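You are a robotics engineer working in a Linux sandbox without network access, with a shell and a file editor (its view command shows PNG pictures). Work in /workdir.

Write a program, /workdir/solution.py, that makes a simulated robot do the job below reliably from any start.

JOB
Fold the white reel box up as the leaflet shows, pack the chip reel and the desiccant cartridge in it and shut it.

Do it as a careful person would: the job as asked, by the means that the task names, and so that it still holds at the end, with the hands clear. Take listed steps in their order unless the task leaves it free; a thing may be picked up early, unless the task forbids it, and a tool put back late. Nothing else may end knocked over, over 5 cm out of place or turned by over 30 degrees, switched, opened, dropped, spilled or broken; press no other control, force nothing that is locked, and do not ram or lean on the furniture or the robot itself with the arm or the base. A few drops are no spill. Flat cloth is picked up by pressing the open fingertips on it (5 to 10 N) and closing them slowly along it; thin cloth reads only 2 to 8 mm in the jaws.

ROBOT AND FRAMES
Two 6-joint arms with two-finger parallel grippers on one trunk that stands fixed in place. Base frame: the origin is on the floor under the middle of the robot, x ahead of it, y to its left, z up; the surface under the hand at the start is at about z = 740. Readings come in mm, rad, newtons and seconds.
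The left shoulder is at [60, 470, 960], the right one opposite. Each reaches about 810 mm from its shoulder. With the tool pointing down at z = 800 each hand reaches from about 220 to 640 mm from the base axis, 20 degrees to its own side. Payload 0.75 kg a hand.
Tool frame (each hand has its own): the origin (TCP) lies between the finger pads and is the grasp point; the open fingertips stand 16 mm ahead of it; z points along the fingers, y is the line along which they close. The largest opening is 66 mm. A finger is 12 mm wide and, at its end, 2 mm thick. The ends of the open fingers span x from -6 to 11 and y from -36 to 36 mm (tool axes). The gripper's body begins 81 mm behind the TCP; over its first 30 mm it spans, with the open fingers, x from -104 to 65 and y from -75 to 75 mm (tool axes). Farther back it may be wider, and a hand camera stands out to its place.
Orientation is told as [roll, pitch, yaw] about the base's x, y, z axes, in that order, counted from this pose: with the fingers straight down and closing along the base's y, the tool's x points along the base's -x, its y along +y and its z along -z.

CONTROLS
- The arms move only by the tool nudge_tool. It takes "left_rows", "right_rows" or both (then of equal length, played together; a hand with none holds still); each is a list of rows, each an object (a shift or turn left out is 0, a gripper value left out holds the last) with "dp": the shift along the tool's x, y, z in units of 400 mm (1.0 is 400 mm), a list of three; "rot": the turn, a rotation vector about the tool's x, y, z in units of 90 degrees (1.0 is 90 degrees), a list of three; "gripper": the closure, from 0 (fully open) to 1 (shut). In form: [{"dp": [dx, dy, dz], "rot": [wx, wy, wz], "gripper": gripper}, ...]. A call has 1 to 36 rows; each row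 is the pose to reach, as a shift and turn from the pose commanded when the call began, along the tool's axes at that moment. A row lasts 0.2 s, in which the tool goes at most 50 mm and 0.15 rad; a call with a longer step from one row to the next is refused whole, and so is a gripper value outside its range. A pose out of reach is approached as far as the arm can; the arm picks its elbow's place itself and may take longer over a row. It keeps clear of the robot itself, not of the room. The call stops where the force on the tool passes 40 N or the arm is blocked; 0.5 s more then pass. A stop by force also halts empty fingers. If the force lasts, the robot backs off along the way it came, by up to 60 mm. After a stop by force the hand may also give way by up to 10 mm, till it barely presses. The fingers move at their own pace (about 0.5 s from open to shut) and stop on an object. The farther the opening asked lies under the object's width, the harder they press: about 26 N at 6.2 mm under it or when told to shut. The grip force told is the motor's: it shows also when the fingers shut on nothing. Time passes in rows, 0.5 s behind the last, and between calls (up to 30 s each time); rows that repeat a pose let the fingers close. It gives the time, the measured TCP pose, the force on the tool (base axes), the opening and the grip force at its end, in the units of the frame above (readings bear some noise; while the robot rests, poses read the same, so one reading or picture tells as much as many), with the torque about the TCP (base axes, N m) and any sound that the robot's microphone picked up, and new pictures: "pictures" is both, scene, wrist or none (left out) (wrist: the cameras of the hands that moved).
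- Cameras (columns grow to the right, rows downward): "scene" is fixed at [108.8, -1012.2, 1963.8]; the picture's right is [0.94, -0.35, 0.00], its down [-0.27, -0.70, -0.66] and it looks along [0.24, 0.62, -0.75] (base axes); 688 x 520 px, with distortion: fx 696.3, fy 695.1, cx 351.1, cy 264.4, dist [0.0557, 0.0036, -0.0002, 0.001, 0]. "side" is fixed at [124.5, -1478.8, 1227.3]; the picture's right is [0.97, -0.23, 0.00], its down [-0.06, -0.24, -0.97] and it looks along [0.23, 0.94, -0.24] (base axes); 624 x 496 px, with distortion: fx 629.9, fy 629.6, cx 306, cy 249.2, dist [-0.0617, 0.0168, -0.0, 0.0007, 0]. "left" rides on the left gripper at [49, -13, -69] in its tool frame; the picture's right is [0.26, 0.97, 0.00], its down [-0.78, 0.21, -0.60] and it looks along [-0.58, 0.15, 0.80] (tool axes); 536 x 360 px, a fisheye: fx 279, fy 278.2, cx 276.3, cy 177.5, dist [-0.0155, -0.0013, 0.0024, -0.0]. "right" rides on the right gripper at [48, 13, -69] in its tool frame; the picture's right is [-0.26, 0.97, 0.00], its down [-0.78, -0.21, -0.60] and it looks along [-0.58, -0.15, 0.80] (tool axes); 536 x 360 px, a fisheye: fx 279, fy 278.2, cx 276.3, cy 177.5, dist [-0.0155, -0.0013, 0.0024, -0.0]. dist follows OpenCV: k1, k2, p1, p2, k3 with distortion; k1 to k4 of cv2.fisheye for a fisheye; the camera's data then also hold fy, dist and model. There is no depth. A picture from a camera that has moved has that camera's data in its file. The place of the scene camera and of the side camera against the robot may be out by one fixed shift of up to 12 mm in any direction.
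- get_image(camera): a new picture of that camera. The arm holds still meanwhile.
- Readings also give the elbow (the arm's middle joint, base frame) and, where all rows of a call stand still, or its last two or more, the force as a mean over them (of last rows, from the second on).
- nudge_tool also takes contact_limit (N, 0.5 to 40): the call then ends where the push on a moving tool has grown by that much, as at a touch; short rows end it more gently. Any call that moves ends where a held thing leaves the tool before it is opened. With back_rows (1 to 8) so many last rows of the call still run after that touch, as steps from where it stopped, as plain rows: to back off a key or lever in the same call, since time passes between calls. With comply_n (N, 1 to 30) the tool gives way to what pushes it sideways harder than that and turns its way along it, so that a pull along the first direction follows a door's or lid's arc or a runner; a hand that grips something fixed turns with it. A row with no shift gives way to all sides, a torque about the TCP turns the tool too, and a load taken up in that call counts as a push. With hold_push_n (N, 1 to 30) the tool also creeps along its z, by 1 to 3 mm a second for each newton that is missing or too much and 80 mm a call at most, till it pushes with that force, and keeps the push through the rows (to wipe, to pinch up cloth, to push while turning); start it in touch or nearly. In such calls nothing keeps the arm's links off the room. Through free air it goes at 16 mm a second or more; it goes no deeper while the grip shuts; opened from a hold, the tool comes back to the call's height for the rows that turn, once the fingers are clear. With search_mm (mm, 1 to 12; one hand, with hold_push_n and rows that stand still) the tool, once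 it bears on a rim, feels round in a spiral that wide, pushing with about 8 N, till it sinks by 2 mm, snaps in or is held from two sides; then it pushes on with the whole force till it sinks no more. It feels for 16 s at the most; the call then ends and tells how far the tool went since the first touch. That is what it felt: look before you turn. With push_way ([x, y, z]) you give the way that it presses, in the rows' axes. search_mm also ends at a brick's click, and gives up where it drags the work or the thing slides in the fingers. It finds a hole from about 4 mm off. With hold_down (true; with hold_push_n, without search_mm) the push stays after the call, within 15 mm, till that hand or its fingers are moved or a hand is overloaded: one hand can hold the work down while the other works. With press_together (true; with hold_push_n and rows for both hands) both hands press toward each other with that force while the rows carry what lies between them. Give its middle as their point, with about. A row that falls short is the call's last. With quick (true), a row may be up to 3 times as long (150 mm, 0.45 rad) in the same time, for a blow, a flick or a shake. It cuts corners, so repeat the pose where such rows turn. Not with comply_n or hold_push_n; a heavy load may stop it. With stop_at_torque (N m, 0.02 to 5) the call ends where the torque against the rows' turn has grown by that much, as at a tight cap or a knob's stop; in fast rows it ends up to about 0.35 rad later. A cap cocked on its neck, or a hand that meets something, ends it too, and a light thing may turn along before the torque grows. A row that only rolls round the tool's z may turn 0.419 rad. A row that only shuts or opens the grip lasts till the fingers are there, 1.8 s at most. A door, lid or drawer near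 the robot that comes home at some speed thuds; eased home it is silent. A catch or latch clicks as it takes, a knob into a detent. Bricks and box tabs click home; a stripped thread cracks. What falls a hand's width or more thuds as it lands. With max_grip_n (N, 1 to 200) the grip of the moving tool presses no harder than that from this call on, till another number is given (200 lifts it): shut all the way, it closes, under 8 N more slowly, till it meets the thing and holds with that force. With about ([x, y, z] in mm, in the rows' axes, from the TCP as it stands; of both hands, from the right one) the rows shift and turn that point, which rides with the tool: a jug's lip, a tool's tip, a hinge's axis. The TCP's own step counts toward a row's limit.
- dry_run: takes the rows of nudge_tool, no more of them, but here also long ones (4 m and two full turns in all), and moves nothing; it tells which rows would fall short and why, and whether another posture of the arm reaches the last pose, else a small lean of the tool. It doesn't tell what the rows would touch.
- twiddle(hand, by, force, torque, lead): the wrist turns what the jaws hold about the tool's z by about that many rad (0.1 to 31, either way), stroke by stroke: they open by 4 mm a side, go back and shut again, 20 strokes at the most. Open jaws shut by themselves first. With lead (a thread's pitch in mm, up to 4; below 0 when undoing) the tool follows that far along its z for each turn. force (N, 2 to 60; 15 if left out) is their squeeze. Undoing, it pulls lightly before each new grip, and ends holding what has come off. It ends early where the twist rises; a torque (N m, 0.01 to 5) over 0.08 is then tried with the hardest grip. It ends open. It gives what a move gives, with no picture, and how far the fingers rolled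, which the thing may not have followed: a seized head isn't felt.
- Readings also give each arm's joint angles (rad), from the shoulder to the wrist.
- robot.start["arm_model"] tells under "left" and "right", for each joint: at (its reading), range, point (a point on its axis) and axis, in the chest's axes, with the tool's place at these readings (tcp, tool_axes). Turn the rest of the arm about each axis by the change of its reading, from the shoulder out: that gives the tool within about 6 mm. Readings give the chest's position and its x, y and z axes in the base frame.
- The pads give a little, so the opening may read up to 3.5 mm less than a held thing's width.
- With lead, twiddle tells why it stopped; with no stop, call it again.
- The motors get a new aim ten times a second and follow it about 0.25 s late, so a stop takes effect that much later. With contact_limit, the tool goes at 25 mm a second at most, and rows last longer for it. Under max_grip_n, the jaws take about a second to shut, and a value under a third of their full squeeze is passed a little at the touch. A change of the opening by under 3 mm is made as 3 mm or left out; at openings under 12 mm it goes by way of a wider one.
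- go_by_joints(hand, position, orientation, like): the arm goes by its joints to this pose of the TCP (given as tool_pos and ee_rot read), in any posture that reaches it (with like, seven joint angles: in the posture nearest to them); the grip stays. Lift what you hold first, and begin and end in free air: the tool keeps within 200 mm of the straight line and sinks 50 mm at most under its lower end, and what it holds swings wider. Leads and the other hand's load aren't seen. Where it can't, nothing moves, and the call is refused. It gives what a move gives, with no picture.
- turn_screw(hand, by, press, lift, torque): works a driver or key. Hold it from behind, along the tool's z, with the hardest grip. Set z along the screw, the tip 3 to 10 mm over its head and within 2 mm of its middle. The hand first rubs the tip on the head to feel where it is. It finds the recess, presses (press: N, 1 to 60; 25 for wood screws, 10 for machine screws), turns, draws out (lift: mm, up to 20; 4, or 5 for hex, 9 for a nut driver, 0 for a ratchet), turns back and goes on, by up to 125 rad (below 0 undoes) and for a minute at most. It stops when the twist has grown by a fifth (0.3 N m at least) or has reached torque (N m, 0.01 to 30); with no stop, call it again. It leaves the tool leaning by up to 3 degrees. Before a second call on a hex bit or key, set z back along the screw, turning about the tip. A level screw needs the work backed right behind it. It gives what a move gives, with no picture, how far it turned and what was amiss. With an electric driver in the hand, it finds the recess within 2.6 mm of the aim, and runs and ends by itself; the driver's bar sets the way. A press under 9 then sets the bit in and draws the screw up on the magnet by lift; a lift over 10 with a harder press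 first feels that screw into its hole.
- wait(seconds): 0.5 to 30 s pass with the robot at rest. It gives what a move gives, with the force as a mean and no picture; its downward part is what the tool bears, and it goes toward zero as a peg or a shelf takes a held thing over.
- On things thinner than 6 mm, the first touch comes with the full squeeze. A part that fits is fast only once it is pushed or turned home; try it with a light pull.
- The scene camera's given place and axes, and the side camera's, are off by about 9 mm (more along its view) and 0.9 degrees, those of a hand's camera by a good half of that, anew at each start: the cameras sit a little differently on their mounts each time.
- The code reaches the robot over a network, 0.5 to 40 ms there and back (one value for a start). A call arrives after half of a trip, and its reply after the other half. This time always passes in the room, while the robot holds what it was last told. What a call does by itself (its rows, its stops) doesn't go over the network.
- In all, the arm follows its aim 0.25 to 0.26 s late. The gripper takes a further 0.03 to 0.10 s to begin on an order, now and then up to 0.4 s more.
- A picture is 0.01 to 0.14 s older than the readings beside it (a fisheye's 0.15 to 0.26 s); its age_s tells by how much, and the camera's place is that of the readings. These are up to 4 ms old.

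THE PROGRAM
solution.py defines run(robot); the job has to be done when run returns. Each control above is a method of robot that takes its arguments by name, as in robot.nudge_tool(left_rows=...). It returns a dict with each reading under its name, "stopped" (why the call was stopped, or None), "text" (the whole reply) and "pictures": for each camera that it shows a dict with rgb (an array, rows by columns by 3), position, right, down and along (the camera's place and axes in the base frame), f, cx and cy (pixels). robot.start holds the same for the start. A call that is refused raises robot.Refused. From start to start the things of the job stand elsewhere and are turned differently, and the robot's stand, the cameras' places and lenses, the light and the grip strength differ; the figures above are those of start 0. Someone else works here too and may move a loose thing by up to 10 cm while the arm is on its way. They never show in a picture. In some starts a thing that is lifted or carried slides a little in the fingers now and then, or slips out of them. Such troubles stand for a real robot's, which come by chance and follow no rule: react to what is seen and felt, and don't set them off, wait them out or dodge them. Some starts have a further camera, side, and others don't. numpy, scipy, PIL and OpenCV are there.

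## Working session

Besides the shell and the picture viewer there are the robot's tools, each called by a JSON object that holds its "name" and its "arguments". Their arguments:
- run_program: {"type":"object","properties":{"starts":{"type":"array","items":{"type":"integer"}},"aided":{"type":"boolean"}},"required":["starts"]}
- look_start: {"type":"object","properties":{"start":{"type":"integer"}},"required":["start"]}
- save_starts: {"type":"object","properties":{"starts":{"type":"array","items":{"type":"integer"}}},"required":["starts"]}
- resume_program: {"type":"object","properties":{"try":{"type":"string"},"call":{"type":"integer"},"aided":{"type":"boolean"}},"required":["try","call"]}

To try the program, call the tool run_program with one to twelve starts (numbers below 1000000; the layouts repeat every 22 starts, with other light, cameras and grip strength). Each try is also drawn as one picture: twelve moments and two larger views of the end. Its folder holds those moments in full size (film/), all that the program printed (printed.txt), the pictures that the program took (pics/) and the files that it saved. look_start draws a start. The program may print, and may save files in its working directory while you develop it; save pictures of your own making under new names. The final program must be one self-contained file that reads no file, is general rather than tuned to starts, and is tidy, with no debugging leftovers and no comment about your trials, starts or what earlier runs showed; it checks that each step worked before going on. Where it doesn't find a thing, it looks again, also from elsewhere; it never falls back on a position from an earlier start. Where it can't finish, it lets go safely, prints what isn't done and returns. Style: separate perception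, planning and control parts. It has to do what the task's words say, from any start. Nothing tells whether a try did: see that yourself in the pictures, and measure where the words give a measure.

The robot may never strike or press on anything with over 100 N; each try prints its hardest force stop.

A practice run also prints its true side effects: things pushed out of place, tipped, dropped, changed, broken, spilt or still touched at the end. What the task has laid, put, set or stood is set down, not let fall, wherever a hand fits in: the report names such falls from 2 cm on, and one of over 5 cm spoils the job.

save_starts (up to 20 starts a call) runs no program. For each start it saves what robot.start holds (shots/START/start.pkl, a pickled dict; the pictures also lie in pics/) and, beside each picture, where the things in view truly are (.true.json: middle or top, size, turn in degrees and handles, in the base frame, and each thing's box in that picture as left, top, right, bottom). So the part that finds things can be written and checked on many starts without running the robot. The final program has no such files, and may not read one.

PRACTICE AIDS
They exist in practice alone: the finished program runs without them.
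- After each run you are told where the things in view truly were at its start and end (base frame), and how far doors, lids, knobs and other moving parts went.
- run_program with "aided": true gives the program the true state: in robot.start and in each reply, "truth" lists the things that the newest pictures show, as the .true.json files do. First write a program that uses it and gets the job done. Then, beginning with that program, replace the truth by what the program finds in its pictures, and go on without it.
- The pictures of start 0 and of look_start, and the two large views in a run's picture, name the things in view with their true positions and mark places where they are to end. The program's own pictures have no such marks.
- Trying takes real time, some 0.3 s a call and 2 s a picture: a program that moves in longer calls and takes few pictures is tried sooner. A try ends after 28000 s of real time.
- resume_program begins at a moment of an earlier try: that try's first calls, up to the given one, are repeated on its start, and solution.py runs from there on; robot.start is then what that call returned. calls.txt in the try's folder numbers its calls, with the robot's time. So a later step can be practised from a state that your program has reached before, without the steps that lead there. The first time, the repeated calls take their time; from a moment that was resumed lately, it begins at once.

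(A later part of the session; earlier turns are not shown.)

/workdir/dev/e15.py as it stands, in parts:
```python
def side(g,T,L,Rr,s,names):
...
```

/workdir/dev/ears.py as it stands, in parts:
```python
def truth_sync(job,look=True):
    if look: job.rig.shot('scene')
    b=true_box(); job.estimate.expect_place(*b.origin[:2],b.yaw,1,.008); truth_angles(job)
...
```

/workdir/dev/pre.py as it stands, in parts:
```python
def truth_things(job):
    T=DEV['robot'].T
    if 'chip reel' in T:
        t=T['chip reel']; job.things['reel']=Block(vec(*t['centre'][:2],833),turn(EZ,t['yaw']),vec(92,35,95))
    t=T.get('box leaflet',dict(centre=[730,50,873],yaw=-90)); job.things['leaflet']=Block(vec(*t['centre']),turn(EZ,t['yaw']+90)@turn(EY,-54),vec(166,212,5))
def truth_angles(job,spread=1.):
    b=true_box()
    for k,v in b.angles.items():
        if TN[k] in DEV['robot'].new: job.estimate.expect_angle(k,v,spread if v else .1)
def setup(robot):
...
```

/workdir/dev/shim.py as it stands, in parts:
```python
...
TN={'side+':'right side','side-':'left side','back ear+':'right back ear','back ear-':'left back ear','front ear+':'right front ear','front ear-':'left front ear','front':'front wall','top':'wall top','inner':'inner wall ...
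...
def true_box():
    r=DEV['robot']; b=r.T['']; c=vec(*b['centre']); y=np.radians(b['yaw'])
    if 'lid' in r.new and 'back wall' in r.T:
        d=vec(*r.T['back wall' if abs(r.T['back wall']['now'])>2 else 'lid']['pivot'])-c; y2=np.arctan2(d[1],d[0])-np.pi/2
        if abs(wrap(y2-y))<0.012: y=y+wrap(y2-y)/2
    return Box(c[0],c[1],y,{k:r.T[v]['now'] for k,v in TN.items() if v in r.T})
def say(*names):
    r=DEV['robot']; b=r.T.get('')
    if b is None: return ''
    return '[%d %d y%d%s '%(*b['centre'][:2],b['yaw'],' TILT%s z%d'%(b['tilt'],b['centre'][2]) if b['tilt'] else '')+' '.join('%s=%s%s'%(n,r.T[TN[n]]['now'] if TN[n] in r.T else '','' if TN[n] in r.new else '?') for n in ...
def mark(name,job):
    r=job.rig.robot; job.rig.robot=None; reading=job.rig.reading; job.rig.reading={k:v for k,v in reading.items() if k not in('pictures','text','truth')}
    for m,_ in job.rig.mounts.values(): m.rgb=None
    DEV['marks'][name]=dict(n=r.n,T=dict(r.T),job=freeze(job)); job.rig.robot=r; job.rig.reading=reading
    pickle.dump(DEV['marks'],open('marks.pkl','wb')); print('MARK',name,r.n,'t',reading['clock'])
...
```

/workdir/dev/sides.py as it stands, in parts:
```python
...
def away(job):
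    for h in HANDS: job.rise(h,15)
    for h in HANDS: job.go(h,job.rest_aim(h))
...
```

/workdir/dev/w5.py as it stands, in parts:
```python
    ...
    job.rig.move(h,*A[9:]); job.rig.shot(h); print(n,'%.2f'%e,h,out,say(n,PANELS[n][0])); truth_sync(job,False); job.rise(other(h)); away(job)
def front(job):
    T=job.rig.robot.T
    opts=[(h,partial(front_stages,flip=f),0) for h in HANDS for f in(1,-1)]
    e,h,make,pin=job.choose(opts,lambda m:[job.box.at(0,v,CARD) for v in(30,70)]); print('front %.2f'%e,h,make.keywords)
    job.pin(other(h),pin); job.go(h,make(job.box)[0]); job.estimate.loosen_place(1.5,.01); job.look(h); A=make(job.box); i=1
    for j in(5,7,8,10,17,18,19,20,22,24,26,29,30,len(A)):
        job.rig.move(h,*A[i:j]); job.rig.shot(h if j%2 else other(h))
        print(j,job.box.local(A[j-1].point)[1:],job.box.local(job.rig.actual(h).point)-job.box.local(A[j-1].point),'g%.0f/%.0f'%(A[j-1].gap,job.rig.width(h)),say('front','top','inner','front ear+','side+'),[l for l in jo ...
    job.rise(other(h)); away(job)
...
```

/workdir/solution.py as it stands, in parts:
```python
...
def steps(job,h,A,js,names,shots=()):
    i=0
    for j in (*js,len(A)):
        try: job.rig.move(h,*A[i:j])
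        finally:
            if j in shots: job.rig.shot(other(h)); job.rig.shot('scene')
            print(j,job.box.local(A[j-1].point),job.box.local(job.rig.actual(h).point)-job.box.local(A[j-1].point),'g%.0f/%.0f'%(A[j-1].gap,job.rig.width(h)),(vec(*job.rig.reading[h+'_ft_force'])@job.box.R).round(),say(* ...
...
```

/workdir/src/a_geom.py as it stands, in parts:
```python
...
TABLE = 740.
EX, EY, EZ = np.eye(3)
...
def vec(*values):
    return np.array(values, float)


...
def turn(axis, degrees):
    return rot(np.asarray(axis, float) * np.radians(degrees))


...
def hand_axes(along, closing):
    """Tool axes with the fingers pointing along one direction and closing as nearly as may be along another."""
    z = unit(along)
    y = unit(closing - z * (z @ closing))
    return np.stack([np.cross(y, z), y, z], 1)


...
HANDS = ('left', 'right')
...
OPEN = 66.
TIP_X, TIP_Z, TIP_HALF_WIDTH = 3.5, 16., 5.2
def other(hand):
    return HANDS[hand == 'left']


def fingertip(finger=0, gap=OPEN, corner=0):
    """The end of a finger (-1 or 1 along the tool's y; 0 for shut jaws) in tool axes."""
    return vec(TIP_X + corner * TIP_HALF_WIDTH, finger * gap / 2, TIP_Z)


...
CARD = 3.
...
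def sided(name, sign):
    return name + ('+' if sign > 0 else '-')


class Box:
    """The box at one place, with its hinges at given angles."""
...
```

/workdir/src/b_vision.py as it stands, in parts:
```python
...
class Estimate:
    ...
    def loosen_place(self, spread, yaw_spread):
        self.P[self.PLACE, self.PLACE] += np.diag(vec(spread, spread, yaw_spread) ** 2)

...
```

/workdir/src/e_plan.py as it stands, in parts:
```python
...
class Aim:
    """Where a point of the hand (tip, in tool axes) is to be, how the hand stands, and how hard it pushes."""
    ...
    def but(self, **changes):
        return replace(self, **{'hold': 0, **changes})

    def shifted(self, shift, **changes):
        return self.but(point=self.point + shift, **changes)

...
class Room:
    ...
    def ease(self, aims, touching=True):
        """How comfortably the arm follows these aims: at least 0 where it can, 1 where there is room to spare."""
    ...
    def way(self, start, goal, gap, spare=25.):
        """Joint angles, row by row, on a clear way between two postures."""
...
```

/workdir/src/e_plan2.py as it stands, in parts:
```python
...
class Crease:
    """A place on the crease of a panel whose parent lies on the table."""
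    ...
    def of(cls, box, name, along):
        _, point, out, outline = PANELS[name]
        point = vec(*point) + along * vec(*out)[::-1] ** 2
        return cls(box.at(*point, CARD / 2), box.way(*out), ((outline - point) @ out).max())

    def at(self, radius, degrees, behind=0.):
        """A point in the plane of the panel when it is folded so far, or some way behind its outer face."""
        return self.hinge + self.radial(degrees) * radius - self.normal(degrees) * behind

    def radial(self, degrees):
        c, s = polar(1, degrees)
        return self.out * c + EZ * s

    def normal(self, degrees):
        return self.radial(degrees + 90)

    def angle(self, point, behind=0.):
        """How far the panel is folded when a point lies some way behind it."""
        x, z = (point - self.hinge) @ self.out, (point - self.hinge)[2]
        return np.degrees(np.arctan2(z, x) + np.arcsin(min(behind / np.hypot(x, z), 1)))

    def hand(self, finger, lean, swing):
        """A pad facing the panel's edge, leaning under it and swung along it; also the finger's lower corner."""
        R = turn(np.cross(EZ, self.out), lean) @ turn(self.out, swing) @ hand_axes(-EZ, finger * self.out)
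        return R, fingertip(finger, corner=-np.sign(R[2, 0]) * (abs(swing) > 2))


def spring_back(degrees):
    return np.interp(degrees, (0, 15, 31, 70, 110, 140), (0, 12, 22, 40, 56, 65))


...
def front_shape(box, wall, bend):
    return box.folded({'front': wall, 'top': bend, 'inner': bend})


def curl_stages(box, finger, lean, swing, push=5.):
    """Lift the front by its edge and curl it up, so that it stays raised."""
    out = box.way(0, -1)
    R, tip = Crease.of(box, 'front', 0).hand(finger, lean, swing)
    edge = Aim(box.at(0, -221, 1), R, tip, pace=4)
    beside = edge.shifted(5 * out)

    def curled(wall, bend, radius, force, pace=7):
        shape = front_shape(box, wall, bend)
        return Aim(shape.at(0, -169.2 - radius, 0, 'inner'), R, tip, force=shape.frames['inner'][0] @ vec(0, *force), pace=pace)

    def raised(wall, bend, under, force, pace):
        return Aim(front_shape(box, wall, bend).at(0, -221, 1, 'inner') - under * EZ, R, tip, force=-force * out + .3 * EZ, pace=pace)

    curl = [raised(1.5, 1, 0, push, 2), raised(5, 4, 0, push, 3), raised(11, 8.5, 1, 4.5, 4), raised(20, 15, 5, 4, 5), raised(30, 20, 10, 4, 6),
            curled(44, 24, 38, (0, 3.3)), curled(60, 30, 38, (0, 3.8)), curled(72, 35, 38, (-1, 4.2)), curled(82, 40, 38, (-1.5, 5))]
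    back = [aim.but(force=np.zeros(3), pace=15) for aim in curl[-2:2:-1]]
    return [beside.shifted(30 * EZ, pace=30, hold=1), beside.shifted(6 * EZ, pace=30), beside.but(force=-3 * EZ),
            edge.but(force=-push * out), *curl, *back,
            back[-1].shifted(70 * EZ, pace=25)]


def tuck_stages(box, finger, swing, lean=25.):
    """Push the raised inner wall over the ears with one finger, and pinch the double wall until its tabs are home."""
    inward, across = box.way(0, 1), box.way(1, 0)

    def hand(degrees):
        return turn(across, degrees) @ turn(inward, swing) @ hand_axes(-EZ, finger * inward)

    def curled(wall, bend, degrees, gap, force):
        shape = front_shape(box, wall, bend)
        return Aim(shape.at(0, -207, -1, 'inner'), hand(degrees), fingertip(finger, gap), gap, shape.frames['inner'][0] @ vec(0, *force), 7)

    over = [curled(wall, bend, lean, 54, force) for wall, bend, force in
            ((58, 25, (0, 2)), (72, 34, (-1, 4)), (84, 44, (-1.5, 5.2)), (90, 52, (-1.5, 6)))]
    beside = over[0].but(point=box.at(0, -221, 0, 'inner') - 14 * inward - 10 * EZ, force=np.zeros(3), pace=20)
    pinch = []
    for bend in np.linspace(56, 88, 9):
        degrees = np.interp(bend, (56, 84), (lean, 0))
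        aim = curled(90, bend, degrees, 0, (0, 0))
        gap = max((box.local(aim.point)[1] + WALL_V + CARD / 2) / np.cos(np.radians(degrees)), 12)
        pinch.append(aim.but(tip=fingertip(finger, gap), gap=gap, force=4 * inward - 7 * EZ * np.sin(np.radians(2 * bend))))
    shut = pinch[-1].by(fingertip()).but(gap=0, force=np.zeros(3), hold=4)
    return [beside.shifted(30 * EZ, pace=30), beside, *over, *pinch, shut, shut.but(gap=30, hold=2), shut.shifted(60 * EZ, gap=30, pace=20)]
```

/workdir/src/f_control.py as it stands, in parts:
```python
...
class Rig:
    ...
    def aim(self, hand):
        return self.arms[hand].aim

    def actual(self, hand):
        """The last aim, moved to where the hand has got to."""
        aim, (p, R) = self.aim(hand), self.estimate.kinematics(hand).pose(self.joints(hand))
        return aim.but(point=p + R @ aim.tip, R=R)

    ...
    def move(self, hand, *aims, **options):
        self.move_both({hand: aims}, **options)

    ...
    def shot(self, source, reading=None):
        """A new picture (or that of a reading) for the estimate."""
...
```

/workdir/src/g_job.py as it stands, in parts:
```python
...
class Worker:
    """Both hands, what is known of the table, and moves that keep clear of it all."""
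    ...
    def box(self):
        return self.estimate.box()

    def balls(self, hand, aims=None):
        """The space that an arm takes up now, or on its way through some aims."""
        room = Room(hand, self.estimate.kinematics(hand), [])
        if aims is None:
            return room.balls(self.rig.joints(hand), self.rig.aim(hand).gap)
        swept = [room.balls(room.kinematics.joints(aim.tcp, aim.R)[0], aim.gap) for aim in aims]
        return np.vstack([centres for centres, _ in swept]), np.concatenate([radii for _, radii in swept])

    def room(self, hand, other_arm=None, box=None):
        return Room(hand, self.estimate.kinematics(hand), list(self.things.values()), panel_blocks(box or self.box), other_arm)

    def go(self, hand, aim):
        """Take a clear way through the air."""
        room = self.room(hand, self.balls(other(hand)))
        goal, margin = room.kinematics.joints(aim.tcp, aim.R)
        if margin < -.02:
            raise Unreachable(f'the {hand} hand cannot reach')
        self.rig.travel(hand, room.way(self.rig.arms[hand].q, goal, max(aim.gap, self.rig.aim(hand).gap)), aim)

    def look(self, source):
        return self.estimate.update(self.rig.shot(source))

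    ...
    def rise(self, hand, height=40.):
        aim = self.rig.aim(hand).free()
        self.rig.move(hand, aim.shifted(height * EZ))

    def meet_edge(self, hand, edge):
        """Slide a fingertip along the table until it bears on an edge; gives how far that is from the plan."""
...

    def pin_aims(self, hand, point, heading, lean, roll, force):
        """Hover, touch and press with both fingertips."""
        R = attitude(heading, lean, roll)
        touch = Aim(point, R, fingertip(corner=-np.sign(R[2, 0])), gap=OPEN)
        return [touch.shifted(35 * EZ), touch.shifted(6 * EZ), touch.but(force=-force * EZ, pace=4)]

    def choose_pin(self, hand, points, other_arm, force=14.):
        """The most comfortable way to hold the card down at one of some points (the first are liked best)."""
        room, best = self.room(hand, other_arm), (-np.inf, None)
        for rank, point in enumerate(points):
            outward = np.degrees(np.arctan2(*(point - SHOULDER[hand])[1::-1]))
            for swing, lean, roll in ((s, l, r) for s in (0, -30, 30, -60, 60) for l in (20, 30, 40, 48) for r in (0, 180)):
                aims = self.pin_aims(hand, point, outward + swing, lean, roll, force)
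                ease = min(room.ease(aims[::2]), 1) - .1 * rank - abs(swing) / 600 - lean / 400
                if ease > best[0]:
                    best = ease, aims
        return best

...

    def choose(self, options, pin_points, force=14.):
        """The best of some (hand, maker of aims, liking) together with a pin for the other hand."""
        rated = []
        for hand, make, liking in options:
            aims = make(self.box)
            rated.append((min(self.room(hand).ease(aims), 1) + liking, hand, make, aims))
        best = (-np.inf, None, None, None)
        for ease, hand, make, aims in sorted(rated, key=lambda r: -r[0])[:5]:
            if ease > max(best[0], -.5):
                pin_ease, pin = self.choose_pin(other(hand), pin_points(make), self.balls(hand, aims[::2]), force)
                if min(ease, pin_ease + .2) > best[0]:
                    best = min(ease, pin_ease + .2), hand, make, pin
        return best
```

{"name": "resume_program", "arguments": {"try": "027_start17", "call": 158, "aided": true}}

```text
start 17: the program ran to its end; ended at 361 s after 17 calls; force stops 0; side effects: ship box is still touched; picture: runs/031_start17/film.png
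truly, at the start (base frame, mm): white reel box middle [413.0, 61.0, 741.0], turned -21.0 degrees; chip reel middle [626.0, -257.0, 835.0], turned 32.0 degrees; white reel box inside top [414.0, 63.0, 743.0], turned -21.0 degrees; desiccant cartridge middle [373.0, 518.0, 748.0], turned 145.0 degrees; white reel box left back ear middle [339.0, 236.0, 741.0], turned to 0.0 degrees (shut 90.0, open 0.0); white reel box back wall middle [462.0, 189.0, 741.0], turned to -0.0 degrees (shut 90.0, open 0.0); white reel box left side middle [290.0, 108.0, 741.0], turned to 0.0 degrees (shut 90.0, open 0.0); white reel box left lid wing middle [396.0, 360.0, 741.0], turned to 0.0 degrees (shut 90.0, open 0.0); white reel box lid middle [509.0, 312.0, 741.0], turned to 0.0 degrees (shut 90.0, open 0.0); white reel box right back ear middle [585.0, 142.0, 741.0], turned to 0.0 degrees (shut 90.0, open 0.0); white reel box right side middle [537.0, 14.0, 741.0], turned to 0.0 degrees (shut 90.0, open 0.0); white reel box left front ear middle [241.0, -20.0, 741.0], turned to -0.0 degrees (shut 90.0, open 0.0); white reel box right lid wing middle [625.0, 272.0, 741.0], turned to 0.0 degrees (shut 90.0, open 0.0); white reel box front wall middle [364.0, -67.0, 741.0], turned to -0.0 degrees (shut 90.0, open 0.0); white reel box lid flap middle [555.0, 432.0, 741.0], turned to 0.0 degrees (shut 90.0, open 0.0); white reel box wall top middle [354.0, -94.0, 741.0], turned to -0.0 degrees (shut 90.0, open 0.0)
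truly, at the end (base frame, mm): white reel box middle [418.0, 52.0, 741.0], turned -22.0 degrees; chip reel middle [626.0, -257.0, 835.0], turned 32.0 degrees; white reel box inside top [419.0, 54.0, 743.0], turned -22.0 degrees; desiccant cartridge middle [373.0, 518.0, 748.0], turned 145.0 degrees; white reel box back wall middle [470.0, 179.0, 742.0], turned to 0.0 degrees (shut 90.0, open 0.0); white reel box left back ear middle [378.0, 190.0, 775.0], turned to 80.7 degrees (shut 90.0, open 0.0); white reel box right back ear middle [545.0, 123.0, 776.0], turned to 79.7 degrees (shut 90.0, open 0.0); white reel box left side middle [311.0, 95.0, 765.0], turned to 69.1 degrees (shut 90.0, open 0.0); white reel box right side middle [526.0, 8.0, 765.0], turned to 66.9 degrees (shut 90.0, open 0.0); white reel box wall top middle [356.0, -102.0, 742.0], turned to 4.9 degrees (shut 90.0, open 0.0); white reel box inner wall middle [346.0, -128.0, 744.0], turned to -1.6 degrees (shut 90.0, open 0.0); white reel box front wall middle [367.0, -75.0, 742.0], turned to 0.0 degrees (shut 90.0, open 0.0); white reel box right front ear middle [459.0, -88.0, 776.0], turned to 77.4 degrees (shut 90.0, open 0.0); white reel box left front ear middle [294.0, -19.0, 776.0], turned to 81.4 degrees (shut 90.0, open 0.0); white reel box lid middle [519.0, 302.0, 742.0], turned to -0.0 degrees (shut 90.0, open 0.0); white reel box left lid wing middle [407.0, 351.0, 742.0], turned to 1.3 degrees (shut 90.0, open 0.0)
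truly, parts that move: white reel box left back ear turns from 90 (shut) to 0 (open) degrees: 0 at the start, 0 to 80.7 on the way, 80.7 at the end; white reel box back wall turns from 90 (shut) to 0 (open) degrees: -0 at the start, -0 to -0 on the way, 0 at the end; white reel box left side turns from 90 (shut) to 0 (open) degrees: 0 at the start, 0 to 69.1 on the way, 69.1 at the end; white reel box left lid wing turns from 90 (shut) to 0 (open) degrees: 0 at the start, 0 to 1.3 on the way, 1.3 at the end; white reel box lid turns from 90 (shut) to 0 (open) degrees: 0 at the start, 0 to 0 on the way, -0 at the end; white reel box right back ear turns from 90 (shut) to 0 (open) degrees: 0 at the start, 0 to 79.7 on the way, 79.7 at the end; white reel box right side turns from 90 (shut) to 0 (open) degrees: 0 at the start, 0 to 66.9 on the way, 66.9 at the end; white reel box left front ear turns from 90 (shut) to 0 (open) degrees: -0 at the start, -0 to 81.4 on the way, 81.4 at the end
curl 0.26 right {'finger': -1, 'lean': 10, 'swing': -15}
   edge -5.6 1.1 dz 0.1 [ -7.  -10.6  10.4]
   edge -0.0 5.6 dz 0.0 [-5.5 -6.8  4.8]
   edge 0.5 0.5 dz -0.1 [ -8.6 -12.1   9.4]
[0.2 0.5 0.3]
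3 [   0.  -219.    18.5] [ 2.   0.1 -0.9] g66/66 [-0. -9. -6.] [418 52 y-22 front=5.0 top=4.1 inner=3.6] 
4 [   0.  -213.4   36.6] [ 2.2 -0.2 -0.9] g66/66 [-2. -7. -6.] [418 52 y-22 front=10.6 top=9.1 inner=8.2] 
5 [   0.  -198.1   57.4] [-1.   7.2  3.8] g66/66 [ 1.  0. -5.] [418 52 y-22 front=0.0 top=4.9 inner=-1.6] 
6 [   0.  -177.7   70.9] [-1.7  7.   1.8] g66/66 [-5. -9.  1.] [418 52 y-22 front=0.0 top=4.9 inner=-1.6] 
7 [   0.  -150.5   81.4] [-0.3  4.9  1.7] g66/66 [ -4. -10.   0.] [418 52 y-22 front=0.0 top=4.9 inner=-1.6] 
8 [   0.  -118.9   86.3] [-1.2  4.7 -1.5] g66/66 [ -6. -11.  -0.] [418 52 y-22 front=0.0 top=4.9 inner=-1.6] 
10 [ -0.  -79.1  71.1] [-0.6  1.7 -3.6] g66/66 [ -6. -14.   0.] [418 52 y-22 front=0.0 top=4.9 inner=-1.6] 
16 [   0.  -198.1  127.4] [1.2 0.7 0.7] g66/66 [ 0.  2. -5.] [418 52 y-22 front=0.0 top=4.9 inner=-1.6] 
MARK curled 175 t 360.9
Traceback (most recent call last):
  File "solution.py", line 1299, in run
    try: trial(r,job)
         ~~~~~^^^^^^^
  File "solution.py", line 1387, in trial
    front(job); truth_sync(job); print(true_box().angles); mark('front',job)
    ~~~~~^^^^^
  File "solution.py", line 1381, in front
    assert job.box.angles['front']>15
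           ^^^^^^^^^^^^^^^^^^^^^^^^^^
AssertionError
```

```bash
cd /workdir
python3 - <<'E'
s=open('src/e_plan2.py').read()
s=s.replace('''        R = turn(np.cross(EZ, self.out), lean) @ turn(self.out, swing) @ hand_axes(-EZ, finger * self.out)
        return R, fingertip(finger, corner=-np.sign(R[2, 0]) * (abs(swing) > 2))''','''        R = turn(np.cross(EZ, self.out), lean) @ turn(self.out, swing) @ hand_axes(-EZ, finger * self.out)
        corner = -np.sign(R[2, 0])
        toe = np.degrees(np.arcsin(corner * R[:, 0] @ self.out)) + 5
        return turn(EZ, toe * np.sign(np.cross(self.out, corner * R[:, 0])[2])) @ R, fingertip(finger, corner=corner)''')
open('src/e_plan2.py','w').write(s)
E
cat > dev/w7.py <<'E'
def lift_aims(box,name,along,finger,lean,swing,top=6,push=6,under=0):
    c=Crease.of(box,name,along); R,tip=c.hand(finger,lean,swing); L=c.length
    edge=Aim(c.at(L,0)-1*EZ,R,tip,pace=4,force=-push*c.out); beside=edge.shifted(5*c.out,force=np.zeros(3))
    up=[Aim(c.at(L,a,1)-under*EZ*a/top,R,tip,pace=2 if a<8 else 4,force=c.normal(a)*min(7.5*spring_back(a)/L,4)-c.radial(a)*push*np.cos(np.radians(a))) for a in np.linspace(0,top,6)[1:]]
    return [beside.shifted(25*EZ,pace=30,hold=1),beside.shifted(6*EZ,pace=30),beside.but(force=-3*EZ),edge,*up]
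def attempt(job,h,make,n,**kw):
    T=job.rig.robot.T; A=make(job.box,**kw); job.rig.move(h,*A[1:3])
    try: d=job.meet_edge(h,A[3])
    except Failure as e: print(e); job.rise(h,20); return 0
    A=[a.shifted(d,pace=a.pace) for a in A]; out=[]; c=Crease.of(job.box,n,0)
    for i,j in((4,5),(5,7),(7,9)): job.rig.move(h,*A[i:j]); out.append('%.0f:%s'%(c.angle(job.rig.actual(h).point,1),T[TN[n]]['now']))
    top=T[TN[n]]['now']; k=[a for a in A[-2:3:-1] if c.angle(a.point)>kw['top']-18]; job.rig.move(h,*k,(k or A[-1:])[-1].shifted(8*c.out,force=np.zeros(3),pace=3)); print('  ',kw,out,say(n)); return top
def direct(job,n,pins,seq):
    opts=[(h,partial(lift_aims,name=n,along=V,finger=f,lean=12,swing=sw),-abs(sw)/200) for h in HANDS for V in pins[1] for f in(1,-1) for sw in(5,-5,18,-18)]
    e,h,make,pin=job.choose(opts,lambda m:pins[0](m.keywords['along'])); print(n,'%.2f'%e,h,make and list(make.keywords.values())[1:])
    if e<-.2: return
    job.go(h,make(job.box)[0]); job.pin(other(h),pin); job.estimate.loosen_place(1.5,.01); job.look(h)
    for kw in seq:
        if attempt(job,h,make,n,**kw)>40: break
    job.rise(h,30); truth_angles(job); job.rise(other(h)); away(job)
def trial(robot,job):
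    job=job or setup(robot); truth_things(job); b=lambda *a:job.box.at(*a,CARD)
    P,Q,S=dict(top=6,push=6),dict(top=24,push=10),dict(top=50,push=6,under=2)
    for s in(-1,1): direct(job,sided('side',s),(lambda V:[b(s*u,np.clip(V,-65,65)) for u in(20,-20)],(-70,0,70)),[P,S,P,S,Q,S,Q,S])
    direct(job,'wing-',(lambda V:[b(u,V) for u in(-20,20,50)],(230,280)),[P,S,P,S,Q,S,Q,S])
E
sed -i "s/^            print('   edge.*$//" src/g_job.py; sed -i '/^$/N;/^\n            if beyond > 5/s/^\n//' src/g_job.py
dev/mk "pre sides ears w7" 025_start17 cal; python3 dev/fake.py 17 2>&1 | cut -c1-110 | grep -vE "top"; python3 - <<'E'
exec(open('/workdir/dev/lib.py').read())
c=Crease.of(Box(400,0,0),'side+',0)
for f in(1,-1):
  for sw in(5,-5,18):
    R,tip=c.hand(f,12,sw); o=tip.copy(); o[0]=7-o[0]; print(f,sw,(R@(tip-o)))
E
```

```text
call 24
side- 0.49 left [0, -1, 12, -5]
side+ 0.17 right [-70, 1, 12, 18]
wing- -1.81 left [230, -1, 12, -18]
1 5 [ -0.9 -10.3  -0.9]
1 -5 [-0.9 10.3 -0.9]
1 18 [-0.9 -9.9 -3.1]
-1 5 [ -0.9 -10.3  -0.9]
-1 -5 [-0.9 10.3 -0.9]
-1 18 [-0.9 -9.9 -3.1]
```

{"name": "resume_program", "arguments": {"try": "025_start17", "call": 24, "aided": true}}

```text
start 17: the program ran to its end; ended at 206 s after 125 calls; force stops 0; side effects: none; picture: runs/032_start17/film.png
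truly, at the start (base frame, mm): white reel box middle [413.0, 61.0, 741.0], turned -21.0 degrees; chip reel middle [626.0, -257.0, 835.0], turned 32.0 degrees; white reel box inside top [414.0, 63.0, 743.0], turned -21.0 degrees; desiccant cartridge middle [373.0, 518.0, 748.0], turned 145.0 degrees; white reel box left back ear middle [339.0, 236.0, 741.0], turned to 0.0 degrees (shut 90.0, open 0.0); white reel box back wall middle [462.0, 189.0, 741.0], turned to -0.0 degrees (shut 90.0, open 0.0); white reel box left side middle [290.0, 108.0, 741.0], turned to 0.0 degrees (shut 90.0, open 0.0); white reel box left lid wing middle [396.0, 360.0, 741.0], turned to 0.0 degrees (shut 90.0, open 0.0); white reel box lid middle [509.0, 312.0, 741.0], turned to 0.0 degrees (shut 90.0, open 0.0); white reel box right back ear middle [585.0, 142.0, 741.0], turned to 0.0 degrees (shut 90.0, open 0.0); white reel box right side middle [537.0, 14.0, 741.0], turned to 0.0 degrees (shut 90.0, open 0.0); white reel box left front ear middle [241.0, -20.0, 741.0], turned to -0.0 degrees (shut 90.0, open 0.0); white reel box right lid wing middle [625.0, 272.0, 741.0], turned to 0.0 degrees (shut 90.0, open 0.0); white reel box front wall middle [364.0, -67.0, 741.0], turned to -0.0 degrees (shut 90.0, open 0.0); white reel box lid flap middle [555.0, 432.0, 741.0], turned to 0.0 degrees (shut 90.0, open 0.0); white reel box wall top middle [354.0, -94.0, 741.0], turned to -0.0 degrees (shut 90.0, open 0.0)
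truly, at the end (base frame, mm): white reel box middle [412.0, 55.0, 742.0], turned -23.0 degrees; chip reel middle [626.0, -257.0, 835.0], turned 32.0 degrees; white reel box inside top [412.0, 57.0, 743.0], turned -23.0 degrees; desiccant cartridge middle [373.0, 518.0, 748.0], turned 145.0 degrees; white reel box left lid wing middle [405.0, 354.0, 742.0], turned to 0.0 degrees (shut 90.0, open 0.0); white reel box left back ear middle [343.0, 233.0, 742.0], turned to 0.0 degrees (shut 90.0, open 0.0); white reel box lid middle [516.0, 304.0, 741.0], turned to 0.0 degrees (shut 90.0, open 0.0); white reel box back wall middle [465.0, 182.0, 742.0], turned to -0.0 degrees (shut 90.0, open 0.0); white reel box inner wall middle [336.0, -124.0, 742.0], turned to -0.0 degrees (shut 90.0, open 0.0); white reel box left side middle [290.0, 107.0, 742.0], turned to 0.0 degrees (shut 90.0, open 0.0); white reel box wall top middle [347.0, -98.0, 742.0], turned to -0.0 degrees (shut 90.0, open 0.0); white reel box lid flap middle [566.0, 421.0, 741.0], turned to 0.0 degrees (shut 90.0, open 0.0); white reel box right front ear middle [480.0, -123.0, 742.0], turned to 0.0 degrees (shut 90.0, open 0.0); white reel box front wall middle [358.0, -71.0, 742.0], turned to 0.0 degrees (shut 90.0, open 0.0); reel holder middle [624.0, -258.0, 761.0], turned -58.0 degrees
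truly, parts that move: white reel box left back ear turns from 90 (shut) to 0 (open) degrees: 0 at the start, 0 to 0 on the way, 0 at the end; white reel box back wall turns from 90 (shut) to 0 (open) degrees: -0 at the start, -0 to -0 on the way, -0 at the end; white reel box left side turns from 90 (shut) to 0 (open) degrees: 0 at the start, 0 to 7.8 on the way, 0 at the end; white reel box left lid wing turns from 90 (shut) to 0 (open) degrees: 0 at the start, 0 to 0 on the way, 0 at the end; white reel box lid turns from 90 (shut) to 0 (open) degrees: 0 at the start, 0 to 0 on the way, 0 at the end; white reel box right back ear turns from 90 (shut) to 0 (open) degrees: 0 at the start, 0 to 0 on the way, 0 at the end; white reel box right side turns from 90 (shut) to 0 (open) degrees: 0 at the start, 0 to 8.9 on the way, 0 at the end; white reel box left front ear turns from 90 (shut) to 0 (open) degrees: -0 at the start, -0 to -0 on the way, 0 at the end
side- 0.49 left [0, -1, 12, -5]
   {'top': 6, 'push': 6} ['1:-0.0', '2:0.3', '2:0.6'] [414 60 y-21 side-=0.6]
   {'top': 50, 'push': 6, 'under': 2} ['5:4.5', '45:0.0', '63:0.0'] [415 60 y-21 side-=0.0]
   {'top': 6, 'push': 6} ['1:-0.0', '2:1.1', '3:1.6'] [415 60 y-21 side-=0.2]
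   {'top': 50, 'push': 6, 'under': 2} ['6:4.8', '45:0.1', '67:0.1'] [415 60 y-21 side-=0.1]
   {'top': 24, 'push': 10} ['4:1.8', '10:7.8', '47:0.0'] [415 60 y-21 side-=0.0]
   {'top': 50, 'push': 6, 'under': 2} ['6:4.5', '46:0.4', '67:0.4'] [416 60 y-21 side-=0.4]
the fingertip went over the edge
   {'top': 50, 'push': 6, 'under': 2} ['6:4.3', '48:-0.0', '66:-0.0'] [416 60 y-21 side-=-0.0]
side+ 0.17 right [-70, 1, 12, 18]
   {'top': 6, 'push': 6} ['4:3.9', '9:7.7', '9:8.4'] [415 58 y-21 side+=0.1]
   {'top': 50, 'push': 6, 'under': 2} ['8:7.1', '54:-0.0', '78:-0.0'] [415 58 y-21 side+=-0.0]
   {'top': 6, 'push': 6} ['4:3.5', '6:5.7', '9:7.9'] [415 58 y-21 side+=-0.0]
   {'top': 50, 'push': 6, 'under': 2} ['11:8.9', '53:0.0', '79:0.0'] [415 58 y-21 side+=0.0]
the fingertip went over the edge
the fingertip went over the edge
the fingertip went over the edge
   {'top': 50, 'push': 6, 'under': 2} ['7:6.0', '64:-0.0', '83:-0.0'] [412 55 y-23 side+=-0.0]
wing- -1.80 left [230, -1, 12, -18]
```

```bash
cd /workdir
python3 - <<'E'
s=open('src/e_plan2.py').read()
a=s.index("def curl_stages"); b=s.index("def tuck_stages")
s=s[:a]+'''def grip_aim(box, name, along, finger, swing):
    """The jaws astride an upright panel."""
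    crease = Crease.of(box, name, along)
    R = turn(crease.out, swing) @ hand_axes(-EZ, finger * crease.out)
    return Aim(crease.at(crease.length - 14, 90), R, vec(TIP_X, 0, 2), pace=20)


def tilt_stages(box, name, along, finger, swing, pinned, share, top=40.):
    """Take an upright panel, and tip the card about the crease of a pinned one."""
    grip = grip_aim(box, name, along, finger, swing)
    axis, centre = box.hinges[pinned]

    def tipped(degrees):
        point = centre + turn(axis, -degrees) @ (grip.point - (grip.point - Crease.of(box, name, along).hinge) * (1 - share) - centre)
        return grip.but(point=point + (grip.point - Crease.of(box, name, along).hinge) * (1 - share), R=turn(axis, -degrees * share) @ grip.R, gap=0, pace=14)

    up = [tipped(a) for a in np.linspace(0, top, 5)]
    return [grip.shifted(45 * EZ, pace=30), grip, up[0].but(hold=3), *up[1:], *up[-2::-1], grip.but(hold=2), grip.shifted(45 * EZ)]


def curl_stages(box, finger, lean, swing):
    """Put a pad under the raised edge of the front and curl it up."""
    out = box.way(0, -1)
    R, tip = Crease.of(box, 'front', 0).hand(finger, lean, swing)
    edge = box.at(0, -221, 0, 'inner')
    first = Aim(edge - min(edge[2] - TABLE - 3, 10) * EZ, R, tip, pace=5)
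    beside = first.shifted(10 * out)

    def raised(wall, bend, under, force):
        return Aim(front_shape(box, wall, bend).at(0, -221, 1, 'inner') - under * EZ, R, tip, force=-force * out, pace=6)

    def curled(wall, bend, force):
        shape = front_shape(box, wall, bend)
        return Aim(shape.at(0, -207, 0, 'inner'), R, tip, force=shape.frames['inner'][0] @ vec(0, *force), pace=7)

    curl = [first.but(force=-3.5 * out), raised(15, 6, 10, 3.5), raised(24, 13, 11, 3.5), raised(33, 19, 12, 3.5),
            curled(46, 24, (0, 3.3)), curled(60, 30, (0, 3.8)), curled(72, 35, (-1, 4.2)), curled(82, 40, (-1.5, 5))]
    back = [aim.but(force=np.zeros(3), pace=15) for aim in curl[-2:1:-1]]
    return [beside.shifted(35 * EZ, pace=30, hold=1), beside.but(pace=15), *curl, *back, back[-1].shifted(70 * EZ, pace=25)]


'''+s[b:]
open('src/e_plan2.py','w').write(s)
s=open('src/g_job.py').read()
s=s.replace("def pin_aims(self, hand, point, heading, lean, roll, force):","def pin_aims(self, hand, point, heading, lean, roll, force, gap):").replace("fingertip(corner=-np.sign(R[2, 0])), gap=OPEN)","fingertip(corner=-np.sign(R[2, 0])), gap)")
s=s.replace("def choose_pin(self, hand, points, other_arm, force=14.):","def choose_pin(self, hand, points, other_arm, force=14., gap=OPEN):").replace("lean, roll, force)\n                ease","lean, roll, force, gap)\n                ease")
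s=s.replace("def choose(self, options, pin_points, force=14.):","def choose(self, options, pin_points, force=14., gap=OPEN):").replace("self.balls(hand, aims[::2]), force)","self.balls(hand, aims[::2]), force, gap)")
open('src/g_job.py','w').write(s)
s=open('dev/w6.py').read()
open('dev/steps.py','w').write(s[:s.index('def front(job)')])
E
cat > dev/w6.py <<'E'
def front(job):
    opts=[(h,partial(tilt_stages,name=n,along=V,finger=f,swing=sw*sg,pinned='front',share=1),0) for h in HANDS for n,sg in(('side+',1),('side-',-1)) for V in(50,) for f in(1,-1) for sw in(-30,-15,0)]
    e,h,make,pin=job.choose(opts,lambda m:[job.box.at(0,-135,CARD)],gap=20); print('tilt %.2f'%e,h,make.keywords)
    job.pin(other(h),pin); A=make(job.box); job.go(h,A[0]); job.rig.shot(h)
    steps(job,h,A,(3,5,7,11),('front','top','inner','back','lid'),(7,)); job.rise(other(h)); away(job); truth_sync(job); print(say('front','top','inner','side+','side-')); mark('tilted',job)
    opts=[(h,partial(curl_stages,finger=f,lean=12,swing=sw),-abs(sw)/200) for h in HANDS for f in(1,-1) for sw in(5,18,-18)]
    e,h,make,pin=job.choose(opts,lambda m:[job.box.at(0,v,CARD) for v in(40,70)]); print('curl %.2f'%e,h,make.keywords)
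    job.pin(other(h),pin); job.go(h,make(job.box)[0]); job.estimate.loosen_place(1.5,.01); job.look(h)
    steps(job,h,make(job.box),(3,4,6,8,10),('front','top','inner')); job.rig.shot(h); truth_sync(job,False); mark('curled',job)
    assert job.box.angles['front']>15
    opts=[(job.room(h,job.balls(other(h))).ease(tuck_stages(job.box,f,sw))-abs(sw)/200,f,sw) for f in(1,-1) for sw in(0,15,-15,30,-30)]; e,f,sw=max(opts); print('tuck %.2f'%e,f,sw)
    A=tuck_stages(job.box,f,sw); job.go(h,A[0]); job.rig.shot(h)
    steps(job,h,A,(3,4,5,6,8,10,12,15,16),('front','top','inner','front ear+','side+'),(6,10,16))
    job.rise(other(h)); away(job)
def trial(robot,job):
    front(job); truth_sync(job); print(true_box().angles); mark('front',job)
E
dev/mk "pre sides ears steps w6" 027_start17 ears; python3 dev/fake.py 17 2>&1 | cut -c1-150 | grep -E "tilt|curl|tuck|Err|line|^[357] "
```

```text
call 158
tilt 0.55 left {'name': 'side-', 'along': 50, 'finger': 1, 'swing': 30, 'pinned': 'front', 'share': 1}
3 [-106.5   50.    39.1] [-0. -0. -0.] g0/0 [ 8. -2.  2.] [418 52 y-22 front=0.0? top=-0.0? inner=-0.0? back=-0.0? lid=0.0?] 
5 [-106.5   27.4   92.1] [-0.  0. -0.] g0/0 [ 8. -2.  2.] [418 52 y-22 front=0.0? top=-0.0? inner=-0.0? back=-0.0? lid=0.0?] 
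7 [-106.5  -12.   134.2] [-0.  0. -0.] g0/0 [ 8. -2.  2.] [418 52 y-22 front=0.0? top=-0.0? inner=-0.0? back=-0.0? lid=0.0?] 
MARK tilted 171 t 364.6
curl 0.49 right {'finger': 1, 'lean': 12, 'swing': -18}
3 [   0. -221.    3.] [-0. -0. -0.] g66/66 [4. 5. 2.] [418 52 y-22 front=0.0? top=-0.0? inner=-0.0?] 
MARK curled 180 t 388.1
  File "solution.py", line 1319, in run
  File "solution.py", line 1411, in trial
  File "solution.py", line 1405, in front
AssertionError
```

{"name": "resume_program", "arguments": {"try": "027_start17", "call": 158, "aided": true}}

```text
start 17: the program ran to its end; ended at 407 s after 40 calls; force stops 0; side effects: ship box is still touched; ship box front is still touched; ship box inner is still touched; picture: runs/033_start17/film.png
truly, at the start (base frame, mm): white reel box middle [413.0, 61.0, 741.0], turned -21.0 degrees; chip reel middle [626.0, -257.0, 835.0], turned 32.0 degrees; white reel box inside top [414.0, 63.0, 743.0], turned -21.0 degrees; desiccant cartridge middle [373.0, 518.0, 748.0], turned 145.0 degrees; white reel box left back ear middle [339.0, 236.0, 741.0], turned to 0.0 degrees (shut 90.0, open 0.0); white reel box back wall middle [462.0, 189.0, 741.0], turned to -0.0 degrees (shut 90.0, open 0.0); white reel box left side middle [290.0, 108.0, 741.0], turned to 0.0 degrees (shut 90.0, open 0.0); white reel box left lid wing middle [396.0, 360.0, 741.0], turned to 0.0 degrees (shut 90.0, open 0.0); white reel box lid middle [509.0, 312.0, 741.0], turned to 0.0 degrees (shut 90.0, open 0.0); white reel box right back ear middle [585.0, 142.0, 741.0], turned to 0.0 degrees (shut 90.0, open 0.0); white reel box right side middle [537.0, 14.0, 741.0], turned to 0.0 degrees (shut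 90.0, open 0.0); white reel box left front ear middle [241.0, -20.0, 741.0], turned to -0.0 degrees (shut 90.0, open 0.0); white reel box right lid wing middle [625.0, 272.0, 741.0], turned to 0.0 degrees (shut 90.0, open 0.0); white reel box front wall middle [364.0, -67.0, 741.0], turned to -0.0 degrees (shut 90.0, open 0.0); white reel box lid flap middle [555.0, 432.0, 741.0], turned to 0.0 degrees (shut 90.0, open 0.0); white reel box wall top middle [354.0, -94.0, 741.0], turned to -0.0 degrees (shut 90.0, open 0.0)
truly, at the end (base frame, mm): white reel box middle [418.0, 52.0, 741.0], turned -22.0 degrees; chip reel middle [626.0, -257.0, 835.0], turned 32.0 degrees; white reel box inside top [419.0, 53.0, 743.0], turned -22.0 degrees; desiccant cartridge middle [373.0, 518.0, 748.0], turned 145.0 degrees; white reel box wall top middle [383.0, -34.0, 789.0], turned to 95.6 degrees (shut 90.0, open 0.0); white reel box front wall middle [379.0, -44.0, 766.0], turned to 108.2 degrees (shut 90.0, open 0.0); white reel box inner wall middle [392.0, -12.0, 773.0], turned to 9.5 degrees (shut 90.0, open 0.0); white reel box back wall middle [469.0, 179.0, 741.0], turned to 0.0 degrees (shut 90.0, open 0.0); white reel box left back ear middle [374.0, 191.0, 777.0], turned to 80.7 degrees (shut 90.0, open 0.0); white reel box right back ear middle [546.0, 122.0, 777.0], turned to 79.7 degrees (shut 90.0, open 0.0); white reel box right front ear middle [493.0, -64.0, 767.0], turned to 168.8 degrees (shut 90.0, open 0.0); white reel box left front ear middle [284.0, 21.0, 767.0], turned to 168.7 degrees (shut 90.0, open 0.0); white reel box left side middle [309.0, 96.0, 764.0], turned to 63.5 degrees (shut 90.0, open 0.0); white reel box right side middle [527.0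, 8.0, 765.0], turned to 63.6 degrees (shut 90.0, open 0.0); white reel box lid middle [519.0, 302.0, 742.0], turned to -0.0 degrees (shut 90.0, open 0.0); white reel box left lid wing middle [407.0, 351.0, 742.0], turned to 1.3 degrees (shut 90.0, open 0.0)
truly, parts that move: white reel box left back ear turns from 90 (shut) to 0 (open) degrees: 0 at the start, 0 to 80.7 on the way, 80.7 at the end; white reel box back wall turns from 90 (shut) to 0 (open) degrees: -0 at the start, -3.6 to -0 on the way, 0 at the end; white reel box left side turns from 90 (shut) to 0 (open) degrees: 0 at the start, 0 to 90.2 on the way, 63.5 at the end; white reel box left lid wing turns from 90 (shut) to 0 (open) degrees: 0 at the start, 0 to 1.3 on the way, 1.3 at the end; white reel box lid turns from 90 (shut) to 0 (open) degrees: 0 at the start, -2.1 to 0.1 on the way, -0 at the end; white reel box right back ear turns from 90 (shut) to 0 (open) degrees: 0 at the start, 0 to 79.7 on the way, 79.7 at the end; white reel box right side turns from 90 (shut) to 0 (open) degrees: 0 at the start, 0 to 66.9 on the way, 63.6 at the end; white reel box left front ear turns from 90 (shut) to 0 (open) degrees: -0 at the start, -0 to 168.7 on the way, 168.7 at the end
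2 inner=-0.0 side+=66.9? side-=75.8]
MARK tilted 175 t 366.7
curl 0.50 right {'finger': 1, 'lean': 12, 'swing': -18}
3 [   0.  -220.3    4.1] [ 1.2  4.  -0.3] g66/66 [ -4. -10.   3.] [418 52 y-22 front=7.2 top=-0.3 inner=-0.1] 
4 [  -0.  -213.4   30.1] [1.3 4.2 1.9] g66/66 [ 0. -2. -7.] [418 52 y-22 front=20.5 top=2.5 inner=2.0] 
6 [   0.  -175.8   71.3] [ 2.6  2.6 -0.8] g66/66 [ -4. -12.   1.] [418 52 y-22 front=44.2 top=9.2 inner=8.1] 
8 [   0.  -119.5   85.7] [ 2.2  1.3 -0.1] g66/66 [ -3. -13.   2.] [418 52 y-22 front=82.1 top=7.1 inner=6.0] 
10 [ -0.  -79.8  70.7] [2.1 2.7 2.8] g66/66 [ -5. -14.   6.] [418 52 y-22 front=104.7 top=21.9 inner=12.3] 
16 [   0.  -197.2  124.6] [-0.8  0.7 -1.5] g66/66 [-0.  0. -5.] [418 52 y-22 front=50.9 top=7.1 inner=1.4] 
MARK curled 186 t 391.0
tuck -0.08 1 0
3 [  -0.  -130.2   88. ] [ 0.6 -0.8  0.6] g54/54 [-2. -8.  2.] [418 52 y-22 front=76.0 top=8.3 inner=2.0 front ear+=83.0 side+=65.3] 
4 [  0.  -98.2  82.6] [ 0.7 -0.   0. ] g54/53 [-3. -9.  3.] [418 52 y-22 front=96.5 top=11.3 inner=3.7 front ear+=105.3 side+=65.4] 
5 [  0.  -75.9  65.2] [0.6 0.9 3.3] g54/54 [-2. -6.  8.] [418 52 y-22 front=105.6 top=31.5 inner=12.2 front ear+=139.5 side+=64.5] 
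6 [ -0.  -69.2  49.9] [0.7 0.8 3.9] g54/55 [-0. -3. 11.] [418 52 y-22 front=107.3 top=59.2 inner=12.0 front ear+=152.7 side+=64.4] 
8 [  0.  -72.   39.1] [0.9 3.8 3.5] g44/45 [-1. -7.  8.] [418 52 y-22 front=108.1 top=80.2 inner=10.7 front ear+=163.0 side+=64.7] 
10 [  0.  -77.5  29.6] [0.7 6.5 7. ] g37/36 [1. 0. 4.] [418 52 y-22 front=108.2 top=95.6 inner=9.5 front ear+=168.8 side+=63.6] 
File "solution.py", line 1408, in front
    steps(job,h,A,(3,4,5,6,8,10,12,15,16),('front','top','inner','front ear+','side+'),(6,10,16))
    ~~~~~^^^^^^^^^^^^^^^^^^^^^^^^^^^^^^^^^^^^^^^^^^^^^^^^^^^^^^^^^^^^^^^^^^^^^^^^^^^^^^^^^^^^^^^^
  File "solution.py", line 1392, in steps
    try: job.rig.move(h,*A[i:j])
         ~~~~~~~~~~~~^^^^^^^^^^^
  File "solution.py", line 1084, in move
    self.move_both({hand: aims}, **options)
    ~~~~~~~~~~~~~~^^^^^^^^^^^^^^^^^^^^^^^^^
  File "solution.py", line 1098, in move_both
    self._play(commands, options)
    ~~~~~~~~~~^^^^^^^^^^^^^^^^^^^
  File "solution.py", line 1304, in _play
    _play0(s,commands,options)
    ~~~~~~^^^^^^^^^^^^^^^^^^^^
  File "solution.py", line 1131, in _play
    raise Stopped(self.reading['stopped'])
<run_path>.Stopped: stopped in row 2 (right hand): the held thing left the tool; the commanded pose is now the measured one
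```

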